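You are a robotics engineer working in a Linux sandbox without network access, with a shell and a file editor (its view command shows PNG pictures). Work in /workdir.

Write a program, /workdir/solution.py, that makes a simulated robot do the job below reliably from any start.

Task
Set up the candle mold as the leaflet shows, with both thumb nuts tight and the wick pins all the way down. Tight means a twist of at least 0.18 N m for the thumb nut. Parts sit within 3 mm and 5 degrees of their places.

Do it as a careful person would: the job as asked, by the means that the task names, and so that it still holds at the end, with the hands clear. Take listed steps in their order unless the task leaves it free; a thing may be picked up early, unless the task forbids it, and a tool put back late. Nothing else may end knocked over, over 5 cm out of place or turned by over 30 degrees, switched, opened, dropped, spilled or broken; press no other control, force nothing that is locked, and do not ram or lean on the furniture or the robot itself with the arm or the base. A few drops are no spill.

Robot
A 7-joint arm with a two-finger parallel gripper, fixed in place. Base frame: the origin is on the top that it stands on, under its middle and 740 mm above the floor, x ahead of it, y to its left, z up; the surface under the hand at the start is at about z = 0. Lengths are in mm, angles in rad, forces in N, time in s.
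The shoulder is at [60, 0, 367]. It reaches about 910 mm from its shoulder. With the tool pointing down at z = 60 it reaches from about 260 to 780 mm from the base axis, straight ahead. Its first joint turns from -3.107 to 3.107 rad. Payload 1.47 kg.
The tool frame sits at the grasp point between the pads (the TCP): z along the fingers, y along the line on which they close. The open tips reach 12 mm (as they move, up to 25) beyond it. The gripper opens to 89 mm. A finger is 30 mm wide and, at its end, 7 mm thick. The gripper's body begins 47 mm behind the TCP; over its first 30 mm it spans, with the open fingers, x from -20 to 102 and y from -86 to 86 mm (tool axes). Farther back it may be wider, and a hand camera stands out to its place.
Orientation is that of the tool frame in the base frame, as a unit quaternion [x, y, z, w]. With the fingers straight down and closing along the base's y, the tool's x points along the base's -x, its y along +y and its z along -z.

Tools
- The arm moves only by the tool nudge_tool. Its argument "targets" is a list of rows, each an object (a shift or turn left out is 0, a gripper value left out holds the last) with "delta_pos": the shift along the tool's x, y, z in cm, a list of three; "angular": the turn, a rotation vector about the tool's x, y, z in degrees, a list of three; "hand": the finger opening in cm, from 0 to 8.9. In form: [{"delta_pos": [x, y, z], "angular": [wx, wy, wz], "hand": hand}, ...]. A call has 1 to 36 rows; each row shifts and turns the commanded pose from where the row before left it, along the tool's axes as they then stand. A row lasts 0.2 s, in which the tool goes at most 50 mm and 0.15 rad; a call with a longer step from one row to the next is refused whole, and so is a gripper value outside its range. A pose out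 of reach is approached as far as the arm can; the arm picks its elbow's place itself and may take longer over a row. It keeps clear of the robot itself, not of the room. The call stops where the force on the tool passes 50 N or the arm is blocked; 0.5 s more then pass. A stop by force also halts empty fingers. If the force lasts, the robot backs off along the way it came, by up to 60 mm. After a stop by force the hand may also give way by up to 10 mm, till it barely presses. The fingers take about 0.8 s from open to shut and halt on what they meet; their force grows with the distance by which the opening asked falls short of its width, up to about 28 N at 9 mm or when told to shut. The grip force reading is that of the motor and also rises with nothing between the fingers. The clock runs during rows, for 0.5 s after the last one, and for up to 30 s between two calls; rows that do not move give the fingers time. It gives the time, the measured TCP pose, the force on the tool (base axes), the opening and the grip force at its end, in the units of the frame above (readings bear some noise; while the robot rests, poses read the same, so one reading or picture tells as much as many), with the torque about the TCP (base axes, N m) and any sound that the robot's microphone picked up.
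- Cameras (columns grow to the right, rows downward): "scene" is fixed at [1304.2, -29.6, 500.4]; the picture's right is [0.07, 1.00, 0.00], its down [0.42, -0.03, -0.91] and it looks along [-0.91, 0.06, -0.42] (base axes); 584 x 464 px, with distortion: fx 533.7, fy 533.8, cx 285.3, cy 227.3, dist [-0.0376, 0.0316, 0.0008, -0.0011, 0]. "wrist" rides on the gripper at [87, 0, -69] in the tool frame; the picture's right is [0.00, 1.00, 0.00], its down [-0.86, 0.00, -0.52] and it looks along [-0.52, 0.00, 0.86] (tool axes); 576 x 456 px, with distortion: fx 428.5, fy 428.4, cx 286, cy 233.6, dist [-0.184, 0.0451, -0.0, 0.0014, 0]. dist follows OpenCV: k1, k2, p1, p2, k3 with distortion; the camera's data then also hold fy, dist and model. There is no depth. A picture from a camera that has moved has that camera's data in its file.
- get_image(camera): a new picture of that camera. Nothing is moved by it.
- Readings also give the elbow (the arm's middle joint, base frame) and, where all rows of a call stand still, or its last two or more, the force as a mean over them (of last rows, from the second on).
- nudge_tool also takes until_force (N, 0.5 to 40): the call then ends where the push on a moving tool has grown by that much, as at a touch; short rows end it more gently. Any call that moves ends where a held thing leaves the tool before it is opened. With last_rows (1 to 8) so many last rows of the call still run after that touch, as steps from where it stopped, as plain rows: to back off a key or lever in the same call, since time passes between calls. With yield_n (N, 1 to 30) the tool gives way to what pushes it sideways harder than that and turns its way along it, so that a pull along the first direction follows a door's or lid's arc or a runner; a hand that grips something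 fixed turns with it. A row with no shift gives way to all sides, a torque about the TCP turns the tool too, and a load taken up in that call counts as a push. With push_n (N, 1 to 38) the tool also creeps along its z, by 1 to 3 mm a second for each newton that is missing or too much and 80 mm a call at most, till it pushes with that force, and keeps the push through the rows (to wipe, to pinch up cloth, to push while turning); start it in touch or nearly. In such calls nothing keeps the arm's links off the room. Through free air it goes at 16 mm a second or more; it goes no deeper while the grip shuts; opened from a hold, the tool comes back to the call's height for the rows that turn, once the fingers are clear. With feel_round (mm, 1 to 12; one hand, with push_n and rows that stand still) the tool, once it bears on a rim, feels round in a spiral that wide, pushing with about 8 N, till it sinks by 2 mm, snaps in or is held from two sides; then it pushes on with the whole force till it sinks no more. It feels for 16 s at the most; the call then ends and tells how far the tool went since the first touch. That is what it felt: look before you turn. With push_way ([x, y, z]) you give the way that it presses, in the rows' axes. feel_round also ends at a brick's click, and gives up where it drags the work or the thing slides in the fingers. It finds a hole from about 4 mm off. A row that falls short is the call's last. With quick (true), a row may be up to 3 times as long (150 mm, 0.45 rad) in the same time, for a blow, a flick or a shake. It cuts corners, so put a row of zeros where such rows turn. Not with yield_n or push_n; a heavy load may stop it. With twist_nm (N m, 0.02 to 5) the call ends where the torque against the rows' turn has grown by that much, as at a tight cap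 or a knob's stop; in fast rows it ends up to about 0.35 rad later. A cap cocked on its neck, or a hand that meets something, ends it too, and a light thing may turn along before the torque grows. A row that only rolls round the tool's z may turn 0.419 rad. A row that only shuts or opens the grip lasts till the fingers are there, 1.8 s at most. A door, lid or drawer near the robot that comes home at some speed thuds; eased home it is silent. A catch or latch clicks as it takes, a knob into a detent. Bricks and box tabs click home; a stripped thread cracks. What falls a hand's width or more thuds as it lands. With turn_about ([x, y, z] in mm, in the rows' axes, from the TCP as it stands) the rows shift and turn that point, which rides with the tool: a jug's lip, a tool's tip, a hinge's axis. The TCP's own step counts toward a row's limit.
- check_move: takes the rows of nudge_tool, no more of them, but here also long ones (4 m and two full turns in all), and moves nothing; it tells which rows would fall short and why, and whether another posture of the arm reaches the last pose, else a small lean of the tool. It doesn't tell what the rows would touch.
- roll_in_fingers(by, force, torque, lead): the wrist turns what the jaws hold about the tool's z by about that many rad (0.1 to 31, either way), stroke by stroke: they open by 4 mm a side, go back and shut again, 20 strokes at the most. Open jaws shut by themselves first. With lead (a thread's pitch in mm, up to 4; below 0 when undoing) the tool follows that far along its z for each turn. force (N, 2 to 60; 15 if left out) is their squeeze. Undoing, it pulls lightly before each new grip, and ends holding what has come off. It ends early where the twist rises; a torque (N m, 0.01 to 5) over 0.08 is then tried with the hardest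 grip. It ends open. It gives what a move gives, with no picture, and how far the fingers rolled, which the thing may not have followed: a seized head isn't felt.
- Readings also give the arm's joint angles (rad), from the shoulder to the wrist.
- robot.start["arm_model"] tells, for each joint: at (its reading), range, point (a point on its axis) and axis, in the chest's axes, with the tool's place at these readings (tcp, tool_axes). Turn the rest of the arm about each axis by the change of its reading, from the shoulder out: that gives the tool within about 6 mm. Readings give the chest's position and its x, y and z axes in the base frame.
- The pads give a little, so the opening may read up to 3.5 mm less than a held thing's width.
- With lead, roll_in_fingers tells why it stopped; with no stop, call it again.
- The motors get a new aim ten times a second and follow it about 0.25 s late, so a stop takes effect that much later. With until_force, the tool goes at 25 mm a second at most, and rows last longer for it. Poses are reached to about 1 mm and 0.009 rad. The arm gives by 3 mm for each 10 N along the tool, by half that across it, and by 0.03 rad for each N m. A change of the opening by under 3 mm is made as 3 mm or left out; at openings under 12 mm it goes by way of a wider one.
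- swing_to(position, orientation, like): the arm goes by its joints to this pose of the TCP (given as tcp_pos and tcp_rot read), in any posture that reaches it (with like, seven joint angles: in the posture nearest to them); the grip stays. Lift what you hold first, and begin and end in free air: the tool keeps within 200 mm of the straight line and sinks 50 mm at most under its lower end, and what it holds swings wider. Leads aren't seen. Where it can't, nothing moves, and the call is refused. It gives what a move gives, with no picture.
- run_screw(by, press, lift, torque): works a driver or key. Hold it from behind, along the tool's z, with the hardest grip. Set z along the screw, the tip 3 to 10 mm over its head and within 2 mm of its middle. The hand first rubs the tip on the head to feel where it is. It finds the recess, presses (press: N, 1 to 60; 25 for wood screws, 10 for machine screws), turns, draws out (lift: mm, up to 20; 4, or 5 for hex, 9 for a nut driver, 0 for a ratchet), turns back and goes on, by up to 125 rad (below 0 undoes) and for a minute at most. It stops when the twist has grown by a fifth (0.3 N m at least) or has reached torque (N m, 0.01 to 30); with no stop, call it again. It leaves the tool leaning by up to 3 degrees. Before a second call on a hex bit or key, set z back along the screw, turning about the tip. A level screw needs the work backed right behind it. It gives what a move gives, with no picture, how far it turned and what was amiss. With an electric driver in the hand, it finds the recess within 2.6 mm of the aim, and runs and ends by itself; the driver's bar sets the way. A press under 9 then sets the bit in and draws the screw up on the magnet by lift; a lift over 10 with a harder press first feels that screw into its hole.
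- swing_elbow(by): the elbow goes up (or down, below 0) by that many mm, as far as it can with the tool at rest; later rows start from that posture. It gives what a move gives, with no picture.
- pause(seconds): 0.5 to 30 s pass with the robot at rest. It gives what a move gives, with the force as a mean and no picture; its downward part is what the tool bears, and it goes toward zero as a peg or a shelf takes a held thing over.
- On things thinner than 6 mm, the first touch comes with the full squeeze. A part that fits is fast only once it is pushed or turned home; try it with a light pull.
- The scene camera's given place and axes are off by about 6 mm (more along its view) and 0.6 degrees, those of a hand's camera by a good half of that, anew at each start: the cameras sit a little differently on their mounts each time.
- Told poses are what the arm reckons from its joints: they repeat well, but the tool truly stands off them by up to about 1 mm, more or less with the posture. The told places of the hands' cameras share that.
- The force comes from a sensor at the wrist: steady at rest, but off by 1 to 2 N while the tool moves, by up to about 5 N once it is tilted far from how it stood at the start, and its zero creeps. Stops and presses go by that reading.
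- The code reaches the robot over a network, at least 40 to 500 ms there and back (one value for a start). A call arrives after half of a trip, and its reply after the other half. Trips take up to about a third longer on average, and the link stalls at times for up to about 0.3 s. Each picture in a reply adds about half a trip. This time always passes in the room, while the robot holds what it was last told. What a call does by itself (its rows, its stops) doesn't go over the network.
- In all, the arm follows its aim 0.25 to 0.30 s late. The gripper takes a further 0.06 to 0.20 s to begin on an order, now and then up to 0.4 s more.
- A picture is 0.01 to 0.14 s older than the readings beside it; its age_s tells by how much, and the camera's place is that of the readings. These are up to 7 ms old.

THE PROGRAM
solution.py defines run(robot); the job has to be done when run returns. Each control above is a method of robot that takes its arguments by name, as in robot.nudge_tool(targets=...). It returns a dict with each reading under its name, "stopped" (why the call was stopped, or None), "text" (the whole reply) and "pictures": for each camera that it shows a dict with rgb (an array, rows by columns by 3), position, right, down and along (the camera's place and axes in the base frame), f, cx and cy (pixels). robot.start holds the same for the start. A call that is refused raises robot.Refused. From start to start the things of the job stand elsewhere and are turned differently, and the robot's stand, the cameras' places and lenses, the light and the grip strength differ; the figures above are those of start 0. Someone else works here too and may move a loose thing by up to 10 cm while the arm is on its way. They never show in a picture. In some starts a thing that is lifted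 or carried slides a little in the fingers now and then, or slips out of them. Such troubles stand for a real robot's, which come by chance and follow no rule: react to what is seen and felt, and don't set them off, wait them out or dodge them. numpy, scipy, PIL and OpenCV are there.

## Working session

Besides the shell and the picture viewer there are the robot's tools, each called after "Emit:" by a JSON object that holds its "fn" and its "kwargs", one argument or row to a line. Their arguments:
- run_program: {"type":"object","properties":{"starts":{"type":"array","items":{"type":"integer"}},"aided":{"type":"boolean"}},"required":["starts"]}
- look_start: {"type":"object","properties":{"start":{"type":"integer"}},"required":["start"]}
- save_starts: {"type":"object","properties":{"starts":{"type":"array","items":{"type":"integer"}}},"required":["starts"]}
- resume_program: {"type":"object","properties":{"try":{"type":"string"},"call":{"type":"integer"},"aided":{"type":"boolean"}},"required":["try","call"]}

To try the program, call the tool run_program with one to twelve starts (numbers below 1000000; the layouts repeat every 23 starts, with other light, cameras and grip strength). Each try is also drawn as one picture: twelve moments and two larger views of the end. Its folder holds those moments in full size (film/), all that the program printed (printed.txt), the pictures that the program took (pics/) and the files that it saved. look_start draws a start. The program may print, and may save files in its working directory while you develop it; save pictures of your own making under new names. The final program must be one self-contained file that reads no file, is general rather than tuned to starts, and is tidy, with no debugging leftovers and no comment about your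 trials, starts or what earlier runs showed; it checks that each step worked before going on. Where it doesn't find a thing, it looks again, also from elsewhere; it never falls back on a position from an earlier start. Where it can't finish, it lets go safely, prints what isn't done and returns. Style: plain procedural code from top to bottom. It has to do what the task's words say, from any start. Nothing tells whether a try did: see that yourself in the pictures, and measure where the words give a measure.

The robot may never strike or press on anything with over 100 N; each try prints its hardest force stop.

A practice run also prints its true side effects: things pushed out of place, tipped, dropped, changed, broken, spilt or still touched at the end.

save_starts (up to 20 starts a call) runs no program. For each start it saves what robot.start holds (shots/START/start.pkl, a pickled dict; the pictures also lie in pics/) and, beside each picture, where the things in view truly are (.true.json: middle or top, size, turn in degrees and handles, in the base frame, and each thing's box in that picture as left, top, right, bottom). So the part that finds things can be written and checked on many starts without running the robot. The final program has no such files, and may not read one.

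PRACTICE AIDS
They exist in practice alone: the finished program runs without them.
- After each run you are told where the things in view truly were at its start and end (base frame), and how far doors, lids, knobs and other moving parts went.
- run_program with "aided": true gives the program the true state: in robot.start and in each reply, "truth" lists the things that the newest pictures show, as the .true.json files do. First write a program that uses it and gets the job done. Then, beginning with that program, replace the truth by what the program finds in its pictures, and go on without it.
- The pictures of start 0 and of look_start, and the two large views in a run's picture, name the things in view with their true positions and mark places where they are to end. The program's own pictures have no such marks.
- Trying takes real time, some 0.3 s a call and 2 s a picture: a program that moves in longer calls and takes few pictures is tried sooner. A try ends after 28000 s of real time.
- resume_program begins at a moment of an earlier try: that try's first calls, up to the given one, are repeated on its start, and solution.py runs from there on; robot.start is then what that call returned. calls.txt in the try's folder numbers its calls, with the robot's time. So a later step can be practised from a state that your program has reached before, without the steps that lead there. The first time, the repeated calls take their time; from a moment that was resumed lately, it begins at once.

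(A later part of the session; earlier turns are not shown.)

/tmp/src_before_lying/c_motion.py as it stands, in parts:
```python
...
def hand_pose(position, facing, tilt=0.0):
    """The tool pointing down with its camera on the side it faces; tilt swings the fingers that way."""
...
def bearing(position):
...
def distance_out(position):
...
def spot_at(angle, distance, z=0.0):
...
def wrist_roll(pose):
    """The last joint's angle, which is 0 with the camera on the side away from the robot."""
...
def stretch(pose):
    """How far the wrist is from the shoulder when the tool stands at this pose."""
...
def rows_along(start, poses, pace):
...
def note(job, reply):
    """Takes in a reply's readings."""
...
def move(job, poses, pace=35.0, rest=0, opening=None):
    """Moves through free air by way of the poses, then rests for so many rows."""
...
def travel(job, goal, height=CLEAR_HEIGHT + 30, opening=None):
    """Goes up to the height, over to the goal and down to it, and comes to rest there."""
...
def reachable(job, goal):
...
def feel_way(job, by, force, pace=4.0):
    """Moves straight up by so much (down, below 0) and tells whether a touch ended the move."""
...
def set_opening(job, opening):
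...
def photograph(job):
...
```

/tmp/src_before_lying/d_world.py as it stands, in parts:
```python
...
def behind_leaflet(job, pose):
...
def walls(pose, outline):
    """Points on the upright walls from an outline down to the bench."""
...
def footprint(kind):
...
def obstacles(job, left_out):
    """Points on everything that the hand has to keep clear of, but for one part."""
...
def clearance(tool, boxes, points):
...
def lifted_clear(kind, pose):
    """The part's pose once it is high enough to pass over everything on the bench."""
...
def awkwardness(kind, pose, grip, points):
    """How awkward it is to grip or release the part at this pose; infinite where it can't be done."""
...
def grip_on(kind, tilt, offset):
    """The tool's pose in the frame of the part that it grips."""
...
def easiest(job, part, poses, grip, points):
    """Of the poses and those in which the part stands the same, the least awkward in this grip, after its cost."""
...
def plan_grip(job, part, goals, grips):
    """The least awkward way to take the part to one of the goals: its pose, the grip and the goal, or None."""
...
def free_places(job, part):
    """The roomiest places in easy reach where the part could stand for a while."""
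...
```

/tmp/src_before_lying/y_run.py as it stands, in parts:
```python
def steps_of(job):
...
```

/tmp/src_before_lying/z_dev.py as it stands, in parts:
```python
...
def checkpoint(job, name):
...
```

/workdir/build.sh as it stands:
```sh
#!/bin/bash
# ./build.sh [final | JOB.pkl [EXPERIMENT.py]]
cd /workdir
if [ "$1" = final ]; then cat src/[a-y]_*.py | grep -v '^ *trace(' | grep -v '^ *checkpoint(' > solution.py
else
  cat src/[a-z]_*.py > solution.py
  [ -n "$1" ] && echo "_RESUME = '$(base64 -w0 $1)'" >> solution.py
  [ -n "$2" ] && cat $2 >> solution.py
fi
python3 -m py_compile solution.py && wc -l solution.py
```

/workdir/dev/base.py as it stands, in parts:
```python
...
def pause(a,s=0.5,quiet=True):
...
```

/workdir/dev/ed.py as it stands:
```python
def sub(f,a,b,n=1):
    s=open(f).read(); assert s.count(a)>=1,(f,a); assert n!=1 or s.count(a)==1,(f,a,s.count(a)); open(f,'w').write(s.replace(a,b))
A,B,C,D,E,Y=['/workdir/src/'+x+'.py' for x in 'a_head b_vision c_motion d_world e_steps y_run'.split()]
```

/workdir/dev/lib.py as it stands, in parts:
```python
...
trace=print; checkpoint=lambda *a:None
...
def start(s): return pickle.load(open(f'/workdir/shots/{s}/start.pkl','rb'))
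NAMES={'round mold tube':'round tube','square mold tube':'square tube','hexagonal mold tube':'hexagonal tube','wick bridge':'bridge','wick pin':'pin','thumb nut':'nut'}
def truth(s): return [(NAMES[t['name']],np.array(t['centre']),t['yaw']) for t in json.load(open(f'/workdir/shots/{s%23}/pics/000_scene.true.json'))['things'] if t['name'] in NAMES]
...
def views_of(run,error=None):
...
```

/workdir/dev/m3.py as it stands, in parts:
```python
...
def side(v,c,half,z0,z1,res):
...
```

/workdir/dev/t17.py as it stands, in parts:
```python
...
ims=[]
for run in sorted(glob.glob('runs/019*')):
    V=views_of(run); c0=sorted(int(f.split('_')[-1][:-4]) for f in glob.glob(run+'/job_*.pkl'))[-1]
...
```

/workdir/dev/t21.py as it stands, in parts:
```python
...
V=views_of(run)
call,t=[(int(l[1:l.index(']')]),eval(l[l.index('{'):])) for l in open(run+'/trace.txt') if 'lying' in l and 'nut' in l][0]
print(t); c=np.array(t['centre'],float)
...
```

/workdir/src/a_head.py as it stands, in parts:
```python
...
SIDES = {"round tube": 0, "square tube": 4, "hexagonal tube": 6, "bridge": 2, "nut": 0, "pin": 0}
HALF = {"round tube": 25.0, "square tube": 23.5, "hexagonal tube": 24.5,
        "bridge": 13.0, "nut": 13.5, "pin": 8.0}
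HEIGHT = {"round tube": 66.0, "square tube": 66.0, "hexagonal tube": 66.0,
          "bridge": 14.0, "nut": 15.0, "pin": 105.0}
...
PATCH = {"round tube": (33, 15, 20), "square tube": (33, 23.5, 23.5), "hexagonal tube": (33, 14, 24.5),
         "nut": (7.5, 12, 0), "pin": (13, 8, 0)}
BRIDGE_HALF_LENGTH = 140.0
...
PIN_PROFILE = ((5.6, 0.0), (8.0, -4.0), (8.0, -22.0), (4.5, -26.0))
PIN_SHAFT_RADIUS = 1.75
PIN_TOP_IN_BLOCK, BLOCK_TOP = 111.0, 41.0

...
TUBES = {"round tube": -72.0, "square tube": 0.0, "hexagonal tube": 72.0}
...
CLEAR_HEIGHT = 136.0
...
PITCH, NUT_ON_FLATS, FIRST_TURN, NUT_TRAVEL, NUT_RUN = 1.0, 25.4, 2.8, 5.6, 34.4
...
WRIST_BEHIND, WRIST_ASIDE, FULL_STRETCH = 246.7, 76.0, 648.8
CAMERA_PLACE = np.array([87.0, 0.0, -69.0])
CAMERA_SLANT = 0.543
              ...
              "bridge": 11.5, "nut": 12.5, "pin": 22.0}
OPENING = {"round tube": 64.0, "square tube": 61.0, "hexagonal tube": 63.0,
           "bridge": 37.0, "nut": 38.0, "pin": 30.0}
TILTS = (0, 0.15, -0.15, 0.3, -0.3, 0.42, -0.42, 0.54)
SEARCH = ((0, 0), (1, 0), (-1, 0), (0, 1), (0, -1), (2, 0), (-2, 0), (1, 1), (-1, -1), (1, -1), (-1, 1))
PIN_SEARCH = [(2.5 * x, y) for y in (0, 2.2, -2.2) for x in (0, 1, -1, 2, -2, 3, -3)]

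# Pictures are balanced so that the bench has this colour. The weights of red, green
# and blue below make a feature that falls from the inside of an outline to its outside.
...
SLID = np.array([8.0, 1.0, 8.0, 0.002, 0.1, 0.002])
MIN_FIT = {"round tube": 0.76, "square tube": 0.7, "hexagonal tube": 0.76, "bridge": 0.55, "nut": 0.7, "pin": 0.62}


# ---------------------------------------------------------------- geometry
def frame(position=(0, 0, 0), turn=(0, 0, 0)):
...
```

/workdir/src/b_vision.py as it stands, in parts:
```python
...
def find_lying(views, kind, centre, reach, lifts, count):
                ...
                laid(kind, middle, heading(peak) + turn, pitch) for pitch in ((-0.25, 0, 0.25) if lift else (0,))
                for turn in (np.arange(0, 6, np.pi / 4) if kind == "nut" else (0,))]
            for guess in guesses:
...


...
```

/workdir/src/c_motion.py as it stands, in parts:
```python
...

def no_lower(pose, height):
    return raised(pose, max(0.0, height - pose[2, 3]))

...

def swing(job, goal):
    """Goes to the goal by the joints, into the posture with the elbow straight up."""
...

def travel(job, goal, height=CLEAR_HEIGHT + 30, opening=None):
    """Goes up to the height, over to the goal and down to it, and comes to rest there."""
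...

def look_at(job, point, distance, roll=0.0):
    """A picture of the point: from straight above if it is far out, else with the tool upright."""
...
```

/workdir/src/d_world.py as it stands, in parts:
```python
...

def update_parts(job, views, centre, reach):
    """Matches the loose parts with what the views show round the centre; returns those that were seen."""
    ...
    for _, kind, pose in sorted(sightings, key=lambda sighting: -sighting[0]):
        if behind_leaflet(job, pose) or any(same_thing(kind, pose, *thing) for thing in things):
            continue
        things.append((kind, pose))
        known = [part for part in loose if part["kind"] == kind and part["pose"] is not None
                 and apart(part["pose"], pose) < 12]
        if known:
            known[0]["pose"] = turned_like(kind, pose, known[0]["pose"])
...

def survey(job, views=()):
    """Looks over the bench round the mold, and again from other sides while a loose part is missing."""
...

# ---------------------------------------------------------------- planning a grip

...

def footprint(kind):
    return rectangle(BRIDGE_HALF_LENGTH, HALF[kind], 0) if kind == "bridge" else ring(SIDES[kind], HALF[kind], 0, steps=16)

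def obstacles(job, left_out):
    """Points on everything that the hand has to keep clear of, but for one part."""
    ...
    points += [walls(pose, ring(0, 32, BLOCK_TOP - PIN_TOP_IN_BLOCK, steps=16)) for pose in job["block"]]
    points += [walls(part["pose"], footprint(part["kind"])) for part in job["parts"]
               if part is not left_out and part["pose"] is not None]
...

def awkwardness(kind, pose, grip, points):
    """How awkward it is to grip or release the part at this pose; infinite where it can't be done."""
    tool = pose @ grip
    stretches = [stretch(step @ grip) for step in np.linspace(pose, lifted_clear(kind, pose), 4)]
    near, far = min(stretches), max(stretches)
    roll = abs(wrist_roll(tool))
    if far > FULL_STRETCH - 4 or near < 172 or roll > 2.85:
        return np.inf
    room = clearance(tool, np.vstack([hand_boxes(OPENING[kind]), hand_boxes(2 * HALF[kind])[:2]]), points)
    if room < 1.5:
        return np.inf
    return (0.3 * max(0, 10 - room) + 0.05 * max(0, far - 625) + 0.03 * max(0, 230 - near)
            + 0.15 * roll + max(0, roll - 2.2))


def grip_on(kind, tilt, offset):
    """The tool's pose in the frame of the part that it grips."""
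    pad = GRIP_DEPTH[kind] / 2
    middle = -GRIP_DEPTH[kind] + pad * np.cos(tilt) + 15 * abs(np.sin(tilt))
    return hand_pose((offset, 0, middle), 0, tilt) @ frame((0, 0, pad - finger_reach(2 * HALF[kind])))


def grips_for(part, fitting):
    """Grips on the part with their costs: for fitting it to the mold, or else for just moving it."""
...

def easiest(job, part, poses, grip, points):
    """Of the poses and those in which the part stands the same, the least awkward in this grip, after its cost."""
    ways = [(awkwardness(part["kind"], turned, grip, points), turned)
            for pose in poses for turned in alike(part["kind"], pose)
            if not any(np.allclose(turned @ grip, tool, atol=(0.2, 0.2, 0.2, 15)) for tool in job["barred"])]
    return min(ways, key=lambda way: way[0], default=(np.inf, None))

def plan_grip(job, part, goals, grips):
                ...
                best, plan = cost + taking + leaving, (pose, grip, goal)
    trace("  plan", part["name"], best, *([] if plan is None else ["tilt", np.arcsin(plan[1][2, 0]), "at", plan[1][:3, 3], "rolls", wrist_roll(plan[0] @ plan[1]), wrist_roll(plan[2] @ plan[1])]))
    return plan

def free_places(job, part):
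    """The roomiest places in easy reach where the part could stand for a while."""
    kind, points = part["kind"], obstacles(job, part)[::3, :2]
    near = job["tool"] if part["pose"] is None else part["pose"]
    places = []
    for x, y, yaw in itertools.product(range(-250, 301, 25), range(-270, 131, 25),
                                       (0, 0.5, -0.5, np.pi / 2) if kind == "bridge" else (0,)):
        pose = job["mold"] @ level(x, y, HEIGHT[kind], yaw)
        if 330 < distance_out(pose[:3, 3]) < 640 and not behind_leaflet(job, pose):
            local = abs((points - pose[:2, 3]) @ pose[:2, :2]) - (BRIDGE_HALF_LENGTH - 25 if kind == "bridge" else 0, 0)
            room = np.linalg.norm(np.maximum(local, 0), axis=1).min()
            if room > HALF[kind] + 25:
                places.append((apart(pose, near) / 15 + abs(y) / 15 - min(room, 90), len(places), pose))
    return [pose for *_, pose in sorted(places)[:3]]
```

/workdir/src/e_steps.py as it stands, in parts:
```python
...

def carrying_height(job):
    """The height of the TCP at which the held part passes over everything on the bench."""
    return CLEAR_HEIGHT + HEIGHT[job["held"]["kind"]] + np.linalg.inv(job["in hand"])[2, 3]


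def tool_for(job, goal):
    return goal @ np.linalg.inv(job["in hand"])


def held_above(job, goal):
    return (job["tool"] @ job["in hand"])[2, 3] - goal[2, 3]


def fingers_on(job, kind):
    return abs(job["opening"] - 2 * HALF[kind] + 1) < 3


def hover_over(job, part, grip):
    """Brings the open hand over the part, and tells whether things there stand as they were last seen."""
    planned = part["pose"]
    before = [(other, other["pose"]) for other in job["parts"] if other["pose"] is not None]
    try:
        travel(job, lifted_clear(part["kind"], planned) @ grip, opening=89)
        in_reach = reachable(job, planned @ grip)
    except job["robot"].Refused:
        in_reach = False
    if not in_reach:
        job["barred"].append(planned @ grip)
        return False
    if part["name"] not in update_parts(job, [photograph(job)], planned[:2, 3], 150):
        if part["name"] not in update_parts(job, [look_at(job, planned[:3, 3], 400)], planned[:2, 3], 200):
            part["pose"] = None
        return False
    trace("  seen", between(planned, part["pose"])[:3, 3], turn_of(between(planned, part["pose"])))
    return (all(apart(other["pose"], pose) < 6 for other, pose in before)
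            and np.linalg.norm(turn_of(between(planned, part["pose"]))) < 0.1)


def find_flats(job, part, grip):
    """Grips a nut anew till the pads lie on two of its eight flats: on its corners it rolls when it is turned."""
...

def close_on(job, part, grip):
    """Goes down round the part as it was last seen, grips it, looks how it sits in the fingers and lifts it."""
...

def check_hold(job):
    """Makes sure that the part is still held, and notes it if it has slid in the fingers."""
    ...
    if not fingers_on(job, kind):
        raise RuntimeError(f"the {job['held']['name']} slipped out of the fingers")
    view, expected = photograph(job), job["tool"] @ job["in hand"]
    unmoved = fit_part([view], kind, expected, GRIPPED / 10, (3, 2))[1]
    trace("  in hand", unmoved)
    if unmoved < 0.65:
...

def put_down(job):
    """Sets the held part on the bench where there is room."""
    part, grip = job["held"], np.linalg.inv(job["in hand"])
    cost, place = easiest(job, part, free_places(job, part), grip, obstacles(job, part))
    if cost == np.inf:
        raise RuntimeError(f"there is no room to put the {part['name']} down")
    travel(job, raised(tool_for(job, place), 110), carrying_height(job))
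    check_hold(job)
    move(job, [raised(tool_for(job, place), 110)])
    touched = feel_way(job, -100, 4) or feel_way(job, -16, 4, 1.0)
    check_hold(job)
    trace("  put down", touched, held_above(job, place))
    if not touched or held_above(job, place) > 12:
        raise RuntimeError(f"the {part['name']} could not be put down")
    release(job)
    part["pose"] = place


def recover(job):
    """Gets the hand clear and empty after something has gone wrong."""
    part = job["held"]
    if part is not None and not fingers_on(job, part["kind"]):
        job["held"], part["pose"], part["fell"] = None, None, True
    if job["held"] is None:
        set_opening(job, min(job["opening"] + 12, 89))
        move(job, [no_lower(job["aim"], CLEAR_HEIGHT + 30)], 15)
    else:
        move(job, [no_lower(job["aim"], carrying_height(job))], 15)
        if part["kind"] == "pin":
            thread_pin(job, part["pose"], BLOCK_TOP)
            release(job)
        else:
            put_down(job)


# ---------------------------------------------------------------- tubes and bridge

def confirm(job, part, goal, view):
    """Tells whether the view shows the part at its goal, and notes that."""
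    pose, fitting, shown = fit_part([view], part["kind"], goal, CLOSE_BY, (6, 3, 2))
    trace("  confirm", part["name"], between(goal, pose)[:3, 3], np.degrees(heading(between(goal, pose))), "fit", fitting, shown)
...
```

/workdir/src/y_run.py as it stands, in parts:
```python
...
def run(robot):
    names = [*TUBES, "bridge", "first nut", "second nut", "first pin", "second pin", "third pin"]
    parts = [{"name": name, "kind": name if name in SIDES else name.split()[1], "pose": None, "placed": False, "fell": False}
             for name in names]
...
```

View /workdir/view/z.png

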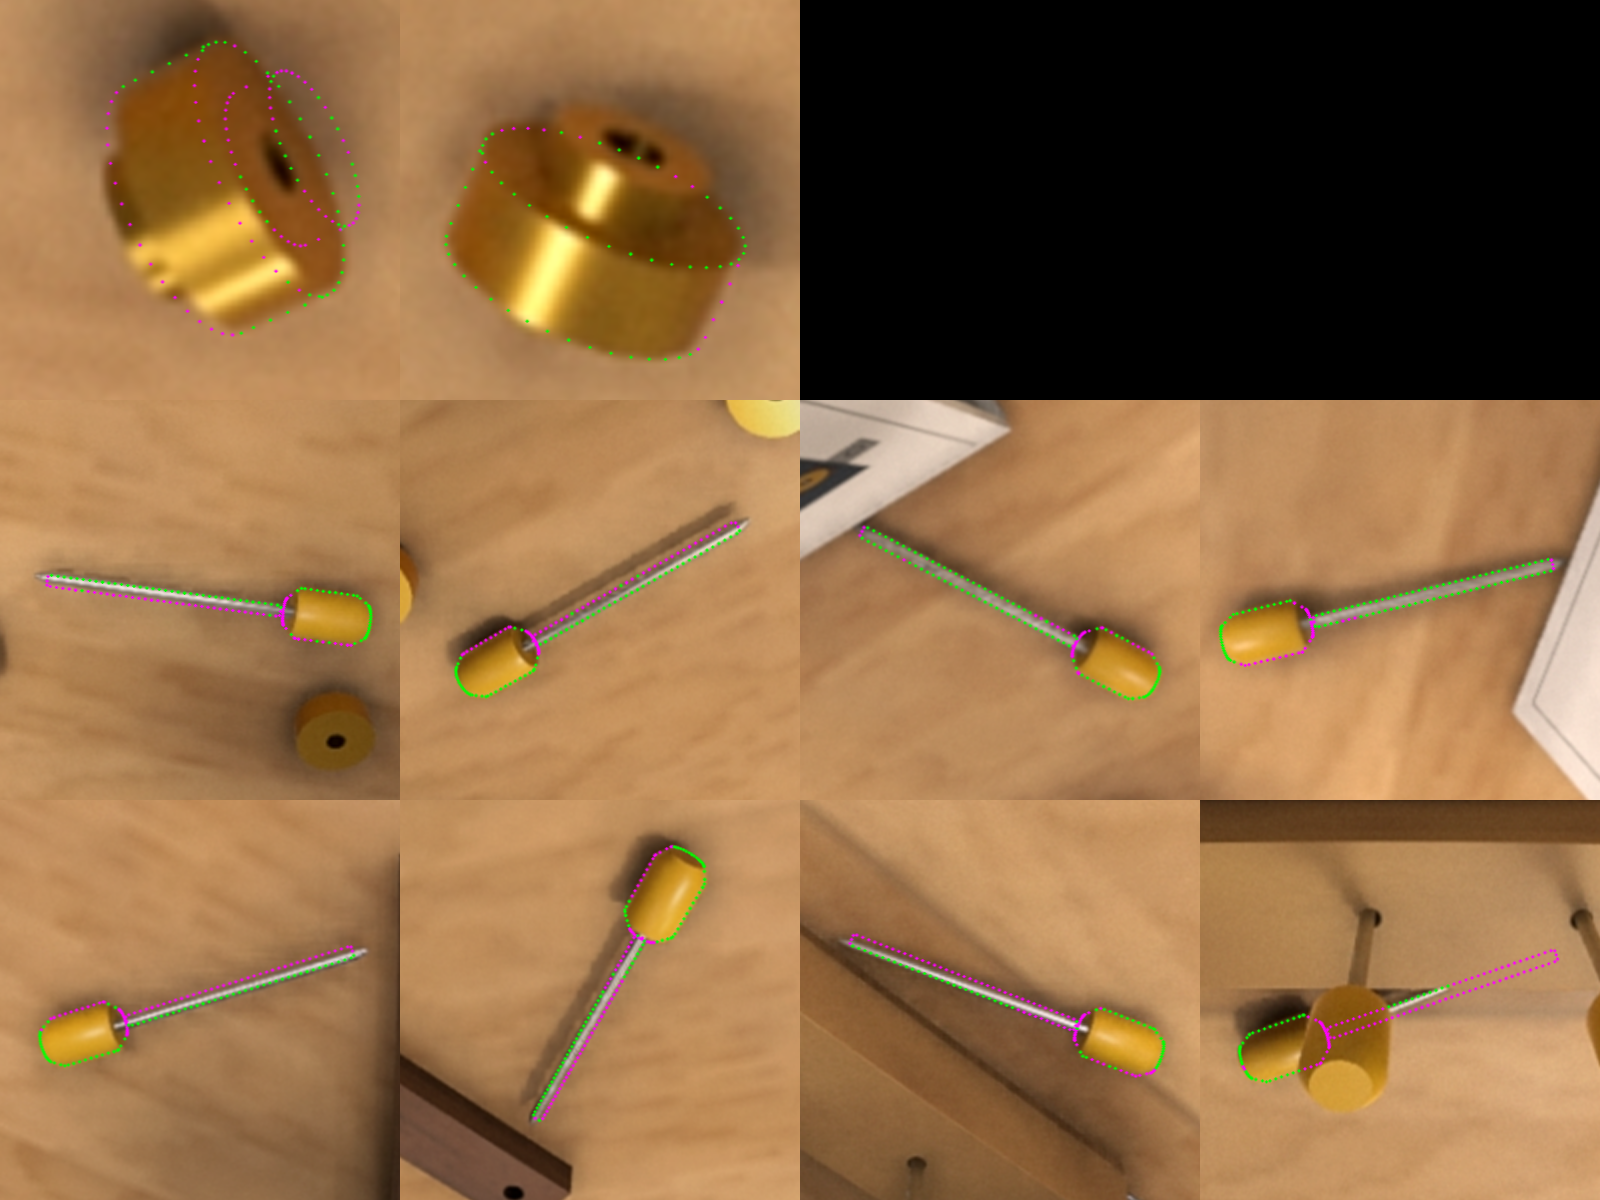

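```bash
cd /workdir && python3 dev/t21.py
```

```text
{'name': 'thumb nut', 'centre': [219.0, 675.0, 13.0], 'size': [27.0, 27.0, 15.0], 'yaw': 35.0, 'tilt': 90, 'foot_top_z': [-5.0, 30.0]}
0.00 0.28 [-1.21 -0.66 -0.38] [ 0.99 -0.13 -0.09]
0.39 0.27 [-0.01  0.59  2.23] [0.86 0.49 0.13]
0.79 0.36 [0.79 0.24 0.55] [0.71 0.67 0.2 ]
1.18 0.20 [ 1.8  -0.01  1.42] [0.32 0.94 0.13]
1.57 0.30 [ 2.04 -0.93  1.14] [ 0.05  1.   -0.08]
1.96 0.27 [ 2.61 -0.8  -1.14] [-0.2   0.97 -0.1 ]
2.36 0.33 [ 1.62 -1.14  0.23] [-0.55  0.81 -0.2 ]
2.75 0.28 [1.44 1.52 2.62] [-0.94  0.32 -0.1 ]
3.14 0.29 [0.26 0.3  1.15] [-0.97 -0.22  0.1 ]
3.53 0.27 [0.64 0.54 2.12] [-0.96 -0.25  0.09]
3.93 0.27 [ 3.16 -0.02 -2.67] [-0.68 -0.71 -0.15]
4.32 0.28 [ 4.13  0.75 -2.63] [-0.09 -0.98 -0.18]
4.71 0.30 [ 2.96  0.01 -0.46] [ 0.2  -0.98  0.04]
5.11 0.84 [ 1.13 -0.76 -0.14] [ 0.57 -0.82  0.  ]
5.50 0.84 [ 1.13 -0.76 -0.14] [ 0.57 -0.82  0.  ]
5.89 0.31 [ 0.21 -2.33 -0.74] [ 0.95 -0.3   0.03]
0.8429752066115702 [ 1.13 -0.76 -0.14] [ 0.57 -0.82  0.  ]
0.4669421487603306 [ 5.18 -1.17  7.28] [ 0.57 -0.82 -0.03]
0.43388429752066116 [ 5.2  -1.18  7.39] [ 0.57 -0.82 -0.03]
0.39344262295081966 [ 3.96 -4.36  1.94] [-0.6   0.8  -0.07]
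0.3900414937759336 [ 1.   -1.85  0.19] [ 0.74 -0.65  0.18]
```

```bash
cd /workdir && sed -i 's/np.arange(0, 6, np.pi \/ 4) if kind == "nut"/np.arange(0, 6, np.pi \/ 6) if kind == "nut"/' src/b_vision.py && cat > dev/t22.py <<'E'
from lib import *
import lib
cases=[]; others=[]
for run in sorted(glob.glob('runs/019*')):
    V=views_of(run)
    for call,t in [(int(l[1:l.index(']')]),eval(l[l.index('{'):])) for l in open(run+'/trace.txt') if 'lying' in l]:
        close=[v for v in V if call<v['call']<=call+10][:3]
        if len(close)<3: continue
        if 'pin' in t['name']: cases.append((close[1:],np.array(t['centre'],float),t))
        for o in close[1]['truth']:
            if o['name'] in('wick pin','thumb nut') and o['tilt']<10 and all(visible(v,np.array([o['centre']],float))[0] for v in close[1:]): others.append((close[1:],np.array(o['centre'],float),o))
G=lib.GREY
for r,col in ((1.75,G),(1.3,G),(1.0,G),(1.75,None),(1.3,None),(1.3,(-1.0,0,1.0)),(1.5,(-0.8,0,1.0))):
    lib.PIN_SHAFT_RADIUS=r; lib.GREY=col; q=[];e=[]
    for vs,c,t in cases:
        res=find_lying(vs,'pin',c[:2],60,(0,8,16,26,40),1); q.append(res[0][0]); e.append([*(carry(res[0][1],(0,0,-52.5))-c),np.degrees(np.arccos(res[0][1][2,2]))-t['tilt']])
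    f=[max([w[0] for w in find_lying(vs,'pin',c[:2],45,(0,8,16,26,40),1)]+[0]) for vs,c,t in others[:14]]
    print(r,col,np.array(q),'err',np.abs(e).max(0),'z',np.mean(e,0)[2].round(2),'false',np.sort(f)[::-1][:5],len(others))
E
python3 dev/t22.py
```

```text
1.75 (-0.5, 0.0, 1.0) [0.52 0.72 0.53 0.37 0.59 0.55 0.6  0.52] err [1.72 1.95 1.79 0.79] z 0.58 false [0.49 0.34 0.31 0.3  0.28] 9
1.3 (-0.5, 0.0, 1.0) [0.7  0.74 0.78 0.43 0.72 0.62 0.68 0.73] err [2.1  1.39 1.74 0.8 ] z 0.83 false [0.7  0.35 0.34 0.28 0.28] 9
1.0 (-0.5, 0.0, 1.0) [0.79 0.59 0.83 0.56 0.69 0.61 0.69 0.77] err [2.15 1.6  2.22 3.15] z 0.84 false [0.79 0.39 0.37 0.35 0.35] 9
1.75 None [0.6  0.69 0.59 0.38 0.68 0.6  0.65 0.54] err [1.82 1.18 2.03 2.77] z -0.2 false [0.6  0.38 0.33 0.28 0.27] 9
1.3 None [0.61 0.73 0.51 0.41 0.76 0.61 0.67 0.63] err [2.15 1.48 1.9  1.08] z 0.47 false [0.51 0.39 0.36 0.3  0.25] 9
1.3 (-1.0, 0, 1.0) [0.77 0.72 0.76 0.55 0.32 0.75 0.43 0.77] err [1.8  2.96 2.62 2.31] z 0.39 false [0.77 0.42 0.4  0.34 0.33] 9
1.5 (-0.8, 0, 1.0) [0.68 0.74 0.76 0.41 0.47 0.65 0.58 0.78] err [1.93 1.46 1.71 0.85] z 0.93 false [0.69 0.32 0.29 0.28 0.28] 9
```

```bash
cd /workdir && python3 - <<'X'
exec(open('/workdir/dev/ed.py').read())
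sub(A,'PIN_SHAFT_RADIUS = 1.75\n','PIN_SHAFT_GLINT = 1.3\n')
sub(B,'PIN_SHAFT_RADIUS','PIN_SHAFT_GLINT')
sub(A,'''TILTS = (0, 0.15, -0.15, 0.3, -0.3, 0.42, -0.42, 0.54)
''','''TILTS = (0, 0.15, -0.15, 0.3, -0.3, 0.42, -0.42, 0.54)
# For a part that has fallen over: the tilts, and how far behind the finger tips its middle is gripped.
FALLEN_TILTS = (*TILTS, -0.55, 0.8, 1.0, 1.15)
FALLEN_DEPTH = {"round tube": 12.0, "square tube": 12.0, "hexagonal tube": 12.0, "nut": 2.5, "pin": 4.5}
''')
sub(A,'"hexagonal tube": 63.0,\n           "bridge": 37','"hexagonal tube": 64.0,\n           "bridge": 37')
sub(A,'''"nut": 0.7, "pin": 0.62}
''','''"nut": 0.7, "pin": 0.62}
MIN_FIT_LYING = {"round tube": 0.62, "square tube": 0.62, "hexagonal tube": 0.62, "nut": 0.55, "pin": 0.42}
''')

# motion
sub(C,'''def no_lower(''','''def tilt_of(pose):
    return np.arctan2(pose[2, 0], -pose[2, 2])


def no_lower(''')
s=open(C).read(); a=s.index('def swing('); b=s.index('def travel(')
s=s[:a]+'''def arc(start, goal):
    """Poses on a way round the robot from one pose to another that keeps the last joint within its range."""
    ends = [(bearing(pose[:3, 3]), distance_out(pose[:3, 3]), pose[2, 3], wrist_roll(pose), tilt_of(pose))
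            for pose in (start, goal)]
    return [hand_pose(spot_at(angle, distance, z), angle - roll, tilt)
            for angle, distance, z, roll, tilt in np.linspace(*ends, 7)[1:-1]] + [goal]


def swing(job, goal):
    """Goes to the goal by the joints, into the posture with the elbow straight up, or else along an arc."""
    like = [float(angle) for angle in (bearing(goal[:3, 3]), 0, 0, 2.2, 0, 0.9, wrist_roll(goal))]
    try:
        reply = note(job, job["robot"].swing_to(position=goal[:3, 3].tolist(), like=like,
                                                orientation=Rotation.from_matrix(goal[:3, :3]).as_quat().tolist()))
    except job["robot"].Refused:
        trace("  arc", tilt_of(job["aim"]), wrist_roll(job["aim"]), "to", tilt_of(goal), wrist_roll(goal), distance_out(goal[:3, 3]), stretch(goal))
        move(job, arc(job["aim"], goal))
        return
    job["aim"] = job["tool"] if reply["stopped"] else goal
    if reply["stopped"]:
        raise RuntimeError(f"a swing was stopped: {reply['stopped']}")


'''+s[b:]
a=s.index('def look_at(')
s=s[:a]+'''def viewpoint(point, distance, roll):
    """Where the tool stands to show the point: from straight above if it is far out, else with the tool upright."""
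    tilt = 0.0 if roll else np.interp(distance_out(point), (350, 560), (0, CAMERA_SLANT))
    sight = np.array([-np.sin(CAMERA_SLANT), 0, np.cos(CAMERA_SLANT)])
    pose = hand_pose(point, bearing(point) - roll, tilt) @ frame(-distance * sight - CAMERA_PLACE)
    place = pose[:3, 3]
    pose[:3, 3] = spot_at(bearing(place), np.clip(distance_out(place), 290, 680 + 120 * tilt), place[2])
    return pose


def look_at(job, point, distance, roll=0.0):
    travel(job, viewpoint(point, distance, roll))
    return photograph(job)
'''
open(C,'w').write(s)

# world
sub(D,'''def update_parts(''','''def out_of_place(job, kind, pose):
    """Whether no such part can stand here: behind the leaflet, or a pin anywhere but in the block."""
    in_block = len(job["block"]) < 3 or any(apart(pose, hole) < 12 for hole in job["block"])
    return behind_leaflet(job, pose) or kind == "pin" and not in_block


def update_parts(''')
sub(D,'if behind_leaflet(job, pose) or any(same_thing','if out_of_place(job, kind, pose) or any(same_thing')
sub(D,'''        known = [part for part in loose if part["kind"] == kind and part["pose"] is not None
                 and apart(part["pose"], pose) < 12]
''','''        known = [part for part in loose if part["kind"] == kind and part["pose"] is not None
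                 and upright(part["pose"]) and apart(part["pose"], pose) < 12]
''')
s=open(D).read(); a=s.index('def survey('); b=s.index('# ---------------------------------------------------------------- planning')
s=s[:a]+'''def look_closely(job, part, middle):
    """Notes how the part lies near this spot, if close views from two sides show it there."""
    kind, part["pose"] = part["kind"], None
    points = obstacles(job, part)
    rolls = [roll for roll in (-1.2, 1.2, 0.0, -2.4, 2.4)
             if clearance(viewpoint(middle, 270, roll), hand_boxes(89), points) > 12]
    set_opening(job, 89)
    views = []
    for roll in rolls[:3]:
        views.append(look_at(job, middle, 270, roll))
        ways = [way for other in views[:-1] for way in find_lying([other, views[-1]], kind, middle, 45, (0, 8, 16, 26, 40), 1)]
        quality, pose = max(ways, key=lambda way: way[0], default=(0.0, None))
        trace("  close look", part["name"], middle, quality, *([] if pose is None else [middle_of(kind, pose), pose[:3, 2]]))
        if quality > MIN_FIT_LYING[kind]:
            part["pose"] = pose
            return


def look_for_fallen(job, part, views):
    """Takes a close look wherever the views hint at the part lying on its side."""
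    kind = part["kind"]
    hints = [way for view in views for way in find_lying([view], kind, job["mold"][:2, 3], 480, [0], 4)]
    seen = [middle_of(other["kind"], other["pose"]) for other in job["parts"]
            if other["pose"] is not None and other["kind"] != "bridge"]
    looks = 0
    for quality, pose in sorted(hints, key=lambda way: -way[0]):
        middle = middle_of(kind, pose)
        if quality < 0.55 or looks == 4 or part["pose"] is not None:
            return
        if not behind_leaflet(job, pose) and all(np.linalg.norm((middle - other)[:2]) > 22 for other in seen):
            trace("  hint", part["name"], middle, quality)
            seen.append(middle)
            looks += 1
            look_closely(job, part, middle * (1, 1, 0) + (0, 0, HALF[kind]))


def survey(job, views=()):
    """Looks over the bench round the mold, and again from other sides while a loose part is missing."""
    loose = [part for part in job["parts"] if not part["placed"]]
    for part in loose:
        part["pose"] = None
    set_opening(job, 89)
    rounds = [([(-180, -140), (-180, 90), (180, 90), (180, -140)], 0.0),
              ([(330, 80), (330, -130), (0, -260), (-330, -130), (-330, 80), (0, 110)], 0.0),
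              ([(-200, 100), (200, 100), (200, -160), (-200, -160)], 1.2),
              ([(-200, -160), (200, -160), (200, 100), (-200, 100)], -1.2)]
    for spots, roll in rounds:
        views = [*views, *(look_at(job, carry(job["mold"], (x, y, 0)), 470 if roll else 440, roll) for x, y in spots)]
        if job["leaflet"] is None:
            job["leaflet"] = find_leaflet(views, job["mold"])
        update_parts(job, views, job["mold"][:2, 3], 480)
        for part in loose:
            if part["pose"] is None and part["kind"] in PATCH and (job["block"] or roll):
                look_for_fallen(job, part, views)
        if all(part["pose"] is not None for part in loose):
            break
        views = []
    if not job["block"]:
        job["block"] = [part["pose"] for part in loose
                        if part["kind"] == "pin" and part["pose"] is not None and upright(part["pose"])]


'''+s[b:]
a=s.index('def footprint('); b=s.index('def obstacles(')
s=s[:a]+'''def bounds(kind, pose):
    """A level outline round the part, at the height of its highest point."""
    top = rectangle(BRIDGE_HALF_LENGTH, HALF[kind], 0) if kind == "bridge" else ring(SIDES[kind], HALF[kind], 0, steps=16)
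    corners = carry(pose, np.vstack([top, top - (0, 0, HEIGHT[kind])]))
    hull = cv2.convexHull(corners[:, :2].astype(np.float32))[:, 0]
    return np.c_[hull, np.full(len(hull), corners[:, 2].max())]


'''+s[b:]
s=s.replace('walls(part["pose"], footprint(part["kind"]))','walls(np.eye(4), bounds(part["kind"], part["pose"]))')
a=s.index('def awkwardness('); b=s.index('def grip_on(')
s=s[:a]+'''def awkwardness(kind, pose, grip, points):
    """How awkward it is to grip or release the part at this pose; infinite where it can't be done.

    The pads have to close level. A tool that points far away from the robot hangs its wrist too low.
    """
    tool = pose @ grip
    roll, tilt = abs(wrist_roll(tool)), tilt_of(tool)
    if abs(tool[2, 1]) > 0.1 or not -0.8 < tilt < 1.22 or np.sin(tilt) * np.cos(roll) > 0.55:
        return np.inf
    stretches = [stretch(step @ grip) for step in np.linspace(pose, lifted_clear(kind, pose), 4)]
    near, far = min(stretches), max(stretches)
    if far > FULL_STRETCH - 4 or near < 172 or roll > (2.85 if tilt < 0.6 else 2.2):
        return np.inf
    boxes = np.vstack([hand_boxes(2 * HALF[kind])[:2], hand_boxes(OPENING[kind])])
    heights = tool[2, 3] + (boxes * tool[2, :3]).min(axis=1).sum(axis=1)
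    room = min(clearance(tool, boxes, points), heights[6:].min() - 3, 20 if heights.min() > -5 else 0)
    if room < 1.5:
        return np.inf
    return (0.3 * max(0, 10 - room) + 0.3 * max(0, -heights.min()) + 0.05 * max(0, far - 625)
            + 0.03 * max(0, 230 - near) + 0.15 * roll + max(0, roll - 2.2) + 4 * max(0, tilt - 0.6))


'''+s[b:]
a=s.index('def grips_for('); b=s.index('def easiest(')
s=s[:a]+'''def grips_on_fallen(part):
    """Grips across a part that lies or stands on its head, with the pads' lower corners just off the bench."""
    kind, pose = part["kind"], part["pose"]
    middle, depth = middle_of(kind, pose), FALLEN_DEPTH[kind]
    along = np.arctan2(pose[1, 2], pose[0, 2]) if lying(pose) else 0.0
    grips = []
    for facing, tilt in itertools.product((along, along + np.pi), FALLEN_TILTS):
        shift = np.clip(15 - (middle[2] - 1.3 - depth * np.cos(tilt)) / (abs(np.sin(tilt)) + 1e-6), -4, 12)
        tool = hand_pose(middle, facing, tilt) @ frame((shift * np.sign(tilt), 0, depth - finger_reach(2 * HALF[kind])))
        grips.append((abs(tilt), between(pose, tool)))
    return grips


def grips_for(part, fitting):
    """Grips on the part with their costs: for fitting it to the mold, or else for just moving it."""
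    kind = part["kind"]
    if not upright(part["pose"]):
        return grips_on_fallen(part) if kind == "pin" or not fitting else []
    tilts = {"nut": TILTS[:1], "bridge": TILTS[:3]}.get(kind, TILTS) if fitting else TILTS
    offsets = (0, 40, -40, 80, -80, 120, -120) if kind == "bridge" and not fitting else (0,)
    return [(3 * abs(tilt) + abs(offset) / 30, grip_on(kind, tilt, offset)) for tilt in tilts for offset in offsets]


'''+s[b:]
s=s.replace('''    ways = [(awkwardness(part["kind"], turned, grip, points), turned)
            for pose in poses for turned in alike(part["kind"], pose)
            if not any(np.allclose(turned @ grip, tool, atol=(0.2, 0.2, 0.2, 15)) for tool in job["barred"])]
''','''    ways = [(awkwardness(part["kind"], turned, grip, points), turned)
            for pose in poses for turned in alike(part["kind"], pose)
            if not any((abs(turned @ grip - tool) < (0.2, 0.2, 0.2, 15)).all() for tool in job["barred"])]
''')
s=s.replace('np.arcsin(plan[1][2, 0]), "at"','tilt_of(plan[0] @ plan[1]), tilt_of(plan[2] @ plan[1]), "at"')
a=s.index('def free_places(')
s=s[:a]+'''def free_places(job, part):
    """Roomy places in easy reach where the part could stand for a while."""
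    kind, points = part["kind"], obstacles(job, part)[::3, :2]
    near = job["tool"] if part["pose"] is None else part["pose"]
    long = BRIDGE_HALF_LENGTH - 25 if kind == "bridge" else 0
    places = []
    for x, y, yaw in itertools.product(range(-250, 301, 25), range(-270, 131, 25), (0, 0.5, -0.5, np.pi / 2) if long else (0,)):
        pose = job["mold"] @ level(x, y, HEIGHT[kind], yaw)
        if 330 < distance_out(pose[:3, 3]) < 600 and not behind_leaflet(job, pose):
            local = abs((points - pose[:2, 3]) @ pose[:2, :2]) - (long, 0)
            room = np.linalg.norm(np.maximum(local, 0), axis=1).min()
            if room > HALF[kind] + 25:
                places.append((apart(pose, near) / 15 + abs(y) / 15 - min(room, 90), len(places), pose))
    chosen = []
    for *_, pose in sorted(places):
        if len(chosen) < 4 and all(apart(pose, other) > 45 for other in chosen):
            chosen.append(pose)
    return chosen


def resting_poses(job, part):
    """The ways to put the part down, in lists from the most to the least wanted: upright, lying, on its head."""
    kind, places = part["kind"], free_places(job, part)
    if kind == "bridge":
        return [places]
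    yaws = np.arange(0, 6, np.pi / 8)
    lain = [laid(kind, (*place[:2, 3], HALF[kind]), yaw) for place in places for yaw in yaws]
    if kind == "pin":
        return [lain]
    standing = [place @ level(0, 0, 0, yaw) for place in places for yaw in yaws[:3 if SIDES[kind] else 1]]
    over = [turned_over(kind, pose) for pose in standing]
    return [standing + over, lain] if kind in TUBES else [standing, lain, over]
'''
open(D,'w').write(s)

# steps
s=open(E).read(); a=s.index('def carrying_height('); b=s.index('def find_flats(')
s=s[:a]+'''def carrying_height(job):
    """The height of the TCP at which the held part passes over everything on the bench."""
    return CLEAR_HEIGHT + max(25, HEIGHT[job["held"]["kind"]] + np.linalg.inv(job["in hand"])[2, 3])


def tool_for(job, goal):
    return goal @ np.linalg.inv(job["in hand"])


def held_above(job, goal):
    return (job["tool"] @ job["in hand"])[2, 3] - goal[2, 3]


def fingers_on(job, kind):
    return 2 * HALF[kind] - 4 < job["opening"] < (2.32 if SIDES[kind] == 6 else 2) * HALF[kind] + 2


def hover_over(job, part, grip):
    """Brings the open hand over the part, and tells whether things there stand as they were last seen."""
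    planned = part["pose"]
    before = [(other, other["pose"]) for other in job["parts"] if other["pose"] is not None]
    job["barred"].append(planned @ grip)
    travel(job, lifted_clear(part["kind"], planned) @ grip, opening=89)
    if not reachable(job, planned @ grip):
        return False
    job["barred"].pop()
    if not upright(planned):
        return True
    if part["name"] not in update_parts(job, [photograph(job)], planned[:2, 3], 150):
        if part["name"] not in update_parts(job, [look_at(job, planned[:3, 3], 400)], planned[:2, 3], 200):
            part["pose"] = None
        return False
    trace("  seen", between(planned, part["pose"])[:3, 3], turn_of(between(planned, part["pose"])))
    return (all(apart(other["pose"], pose) < 6 for other, pose in before)
            and np.linalg.norm(turn_of(between(planned, part["pose"]))) < 0.1)


'''+s[b:]
a=s.index('def close_on('); b=s.index('def check_hold(')
s=s[:a]+'''def seen_in_fingers(job, part):
    """The pose of a part that was gripped from above; a nut may turn out to stand on its head."""
    kind, view = part["kind"], photograph(job)
    guesses = [part["pose"]] + [turned_over(kind, part["pose"])] * (kind == "nut")
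    pose, fitting, _ = max((fit_part([view], kind, guess, GRIPPED, (12, 6, 3, 2)) for guess in guesses), key=lambda fit: fit[1])
    trace("  gripped", job["opening"], "moved", between(part["pose"], pose)[:3, 3], "fit", fitting)
    if fitting < 0.5:
        raise RuntimeError(f"the {part['name']} does not sit well in the fingers")
    return pose


def close_on(job, part, grip):
    """Goes down round the part as it was last seen, grips it, notes how it sits in the fingers and lifts it."""
    kind = part["kind"]
    grasp = part["pose"] @ grip
    move(job, [lifted_clear(kind, part["pose"]) @ grip], opening=OPENING[kind])
    if feel_way(job, grasp[2, 3] - job["aim"][2, 3], 5) and job["tool"][2, 3] > grasp[2, 3] + 2:
        job["barred"].append(grasp)
        raise RuntimeError(f"the hand met something on its way to the {part['name']}")
    move(job, [no_lower(grasp, job["aim"][2, 3] + bool(job["reply"]["stopped"]))], rest=1)
    set_opening(job, 0)
    if not fingers_on(job, kind):
        raise RuntimeError(f"the fingers did not close on the {part['name']}")
    if upright(part["pose"]):
        if kind == "nut" and grasp[2, 2] < -0.999:
            find_flats(job, part, grip)
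        job["in hand"] = between(job["tool"], seen_in_fingers(job, part))
    else:
        job["in hand"] = between(raised(grasp, job["tool"][2, 3] - grasp[2, 3]), part["pose"])
        trace("  gripped fallen", job["opening"], job["tool"][:3, 3] - grasp[:3, 3], job["reply"]["joint angles"])
    job["held"] = part
    move(job, [raised(job["aim"], 45 if kind == "pin" else 20)], 8)
    move(job, [no_lower(job["aim"], carrying_height(job))])


def held_from_above(job):
    return job["in hand"][2, 2] < -0.8


def pick_up(job, part, goal):
    """Lifts the part in a grip that suits the goal and returns the goal, turned to suit the grip.

    A part that can't be gripped that way as it stands or lies is first put down in a better way.
    Without a goal that is all that is done. A pin that lay is let go a little short of its goal.
    """
    kind = part["kind"]
    for _ in range(12):
        if part["pose"] is not None and lying(part["pose"]):
            look_closely(job, part, middle_of(kind, part["pose"]))
        if part["pose"] is None:
            survey(job)
        if part["pose"] is None:
            raise RuntimeError(f"the {part['name']} was not found")
        plan = goal is not None and plan_grip(job, part, [raised(goal, 15 * lying(part["pose"]))], grips_for(part, True))
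        direct = bool(plan)
        for places in [] if plan else resting_poses(job, part):
            plan = plan or plan_grip(job, part, places, grips_for(part, False))
        if not plan:
            part["pose"] = None
            raise RuntimeError(f"there is no room to grip the {part['name']}")
        part["pose"], grip, target = plan
        if not hover_over(job, part, grip):
            continue
        close_on(job, part, grip)
        if direct and (kind != "nut" or held_from_above(job) and job["opening"] <= NUT_ON_FLATS):
            return target
        put_down(job)
        if goal is None:
            return None
    raise RuntimeError(f"the {part['name']} could not be picked up")


'''+s[b:]
s=s.replace('''        raise RuntimeError(f"the {job['held']['name']} slipped out of the fingers")
''','''        raise RuntimeError(f"the {job['held']['name']} slipped out of the fingers")
    if not held_from_above(job):
        return
''')
a=s.index('def put_down('); b=s.index('# ---------------------------------------------------------------- tubes and bridge')
s=s[:a]+'''def put_down(job):
    """Sets the held part on the bench where there is room, upright if the grip allows it."""
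    part, grip = job["held"], np.linalg.inv(job["in hand"])
    points = obstacles(job, part)
    ways = [easiest(job, part, places, grip, points) for places in resting_poses(job, part)]
    place = next((place for cost, place in ways if cost < np.inf), None)
    if place is None:
        raise RuntimeError(f"there is no room to put the {part['name']} down")
    job["barred"].append(place @ grip)
    travel(job, raised(place @ grip, 110), carrying_height(job))
    check_hold(job)
    move(job, [raised(tool_for(job, place), 110)])
    touched = feel_way(job, -98, 4) or feel_way(job, -18, 4, 1.0)
    check_hold(job)
    trace("  put down", touched, held_above(job, place), "tilt", tilt_of(job["tool"]), "roll", wrist_roll(job["tool"]), "at", place[:3, 3], place[:3, 2], job["reply"]["joint angles"])
    if not touched or held_above(job, place) > 14:
        raise RuntimeError(f"the {part['name']} could not be put down")
    job["barred"].pop()
    release(job)
    either_end = part["kind"] in TUBES and place[2, 2] < -0.8
    part["pose"] = turned_over(part["kind"], place) if either_end else place


def recover(job):
    """Gets the hand clear and empty after something has gone wrong."""
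    part = job["held"]
    if part is not None and not fingers_on(job, part["kind"]):
        job["held"], part["pose"] = None, None
    if job["held"] is None:
        set_opening(job, min(job["opening"] + 12, 89))
        move(job, [no_lower(job["aim"], CLEAR_HEIGHT + 30)], 15)
        for other in job["parts"]:
            if other["pose"] is not None and other["pose"][2, 2] < -0.8:
                other["pose"] = turned_over(other["kind"], other["pose"])
    else:
        move(job, [no_lower(job["aim"], carrying_height(job))], 15)
        if part["kind"] == "pin" and upright(part["pose"]):
            thread_pin(job, part["pose"], BLOCK_TOP)
            release(job)
        else:
            put_down(job)


def let_go(job):
    """Lowers what is still held till it rests on something, and opens the fingers."""
    if job["held"] is not None:
        feel_way(job, 5 - job["aim"][2, 3], 4)
        release(job)


'''+s[b:]
open(E,'w').write(s)
sub(Y,', "placed": False, "fell": False}',', "placed": False}')
X
grep -n "joint" dev/t14.py | head -3; ./build.sh
```

```text
8:            print(run[5:],i,d(t),np.array(last['joint angles']),'->',d(g))
1623 solution.py
```

```bash
cd /workdir && python3 - <<'X'
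exec(open('/workdir/dev/ed.py').read())
sub(E,'''        for other in job["parts"]:
            if other["pose"] is not None and other["pose"][2, 2] < -0.8:
                other["pose"] = turned_over(other["kind"], other["pose"])
''','')
sub(E,'''    kind = part["kind"]
    grasp = part["pose"] @ grip
    move(job, [lifted_clear(kind, part["pose"]) @ grip], opening=OPENING[kind])
''','''    kind, pose = part["kind"], part["pose"]
    grasp = pose @ grip
    if not upright(pose):
        part["pose"] = None
    move(job, [lifted_clear(kind, pose) @ grip], opening=OPENING[kind])
''')
sub(E,'''    if upright(part["pose"]):
        if kind == "nut"''','''    if upright(pose):
        if kind == "nut"''')
sub(E,'grasp[2, 3]), part["pose"])','grasp[2, 3]), pose)')
sub(E,'if part["kind"] == "pin" and upright(part["pose"]):','if part["kind"] == "pin" and part["pose"] is not None:')
X
cat > exp/e4.py <<'E'


_travel, _rng, _events = travel, None, []
_CHANCE = {"round tube": 0.6, "square tube": 0.6, "hexagonal tube": 0.6, "bridge": 0.4, "nut": 0.6, "pin": 0.6}


def travel(job, goal, height=CLEAR_HEIGHT + 30, opening=None):
    global _rng
    part = job["held"]
    if _rng is None:
        _rng = np.random.default_rng(int(abs(job["tool"][:3, 3]).sum() * 10) + int(job["robot"].start["pictures"]["scene"]["f"] * 10))
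    if part is not None and "tested" not in part:
        part["tested"] = True
        if _rng.random() < _CHANCE[part["kind"]]:
            rows = rows_along(job["aim"], arc(job["aim"], no_lower(goal, height)), 40)[:36]
            at = int(_rng.integers(len(rows)))
            rows[at]["hand"] = min(8.9, job["opening"] / 10 + 1.2)
            note(job, job["robot"].nudge_tool(targets=(rows + [{}] * 4)[:at + 4][:36]))
            job["aim"] = job["tool"]
            job["robot"].pause(seconds=2)
            set_opening(job, 0)
            reply = job["robot"].get_image(camera="scene")
            trace("## dropped", part["name"], at, len(rows), [(t["centre"], t.get("tilt")) for t in reply.get("truth", []) if t["name"].split()[-1] == part["kind"].split()[-1] and (part["kind"] not in TUBES or t["name"][:3] == part["kind"][:3])])
            _events.append(part["name"])
            raise RuntimeError("test drop")
    _travel(job, goal, height, opening)


def tighten_nuts(job, *_):
    pass


def succeeds(job, step, *arguments):
    try:
        step(job, *arguments)
    except (RuntimeError, job["robot"].Refused) as trouble:
        trace("!!", trouble)
        return False
    return True


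def do_steps(job, first=0):
    steps, failed = steps_of(job), []
    for index in range(first, len(steps)):
        checkpoint(job, index)
        for _ in range(4):
            done = succeeds(job, *steps[index][1:])
            if done or not any(succeeds(job, recover) for _ in range(3)):
                break
        if not done:
            failed.append(steps[index][2]["name"])
            trace("## FAILED", failed[-1])
            succeeds(job, let_go)
            steps[index][2]["placed"] = True
            steps[index][2]["pose"] = level(2000, 2000, 100)
            if index <= 4:
                break
    print("dropped", len(_events), "failed", failed)
E
./build.sh "" exp/e4.py; grep -n '"placed"\]\]' src/d_world.py | head
```

```text
1680 solution.py
80:    things = [(part["kind"], part["pose"]) for part in job["parts"] if part["placed"]]
142:    loose = [part for part in job["parts"] if not part["placed"]]
```

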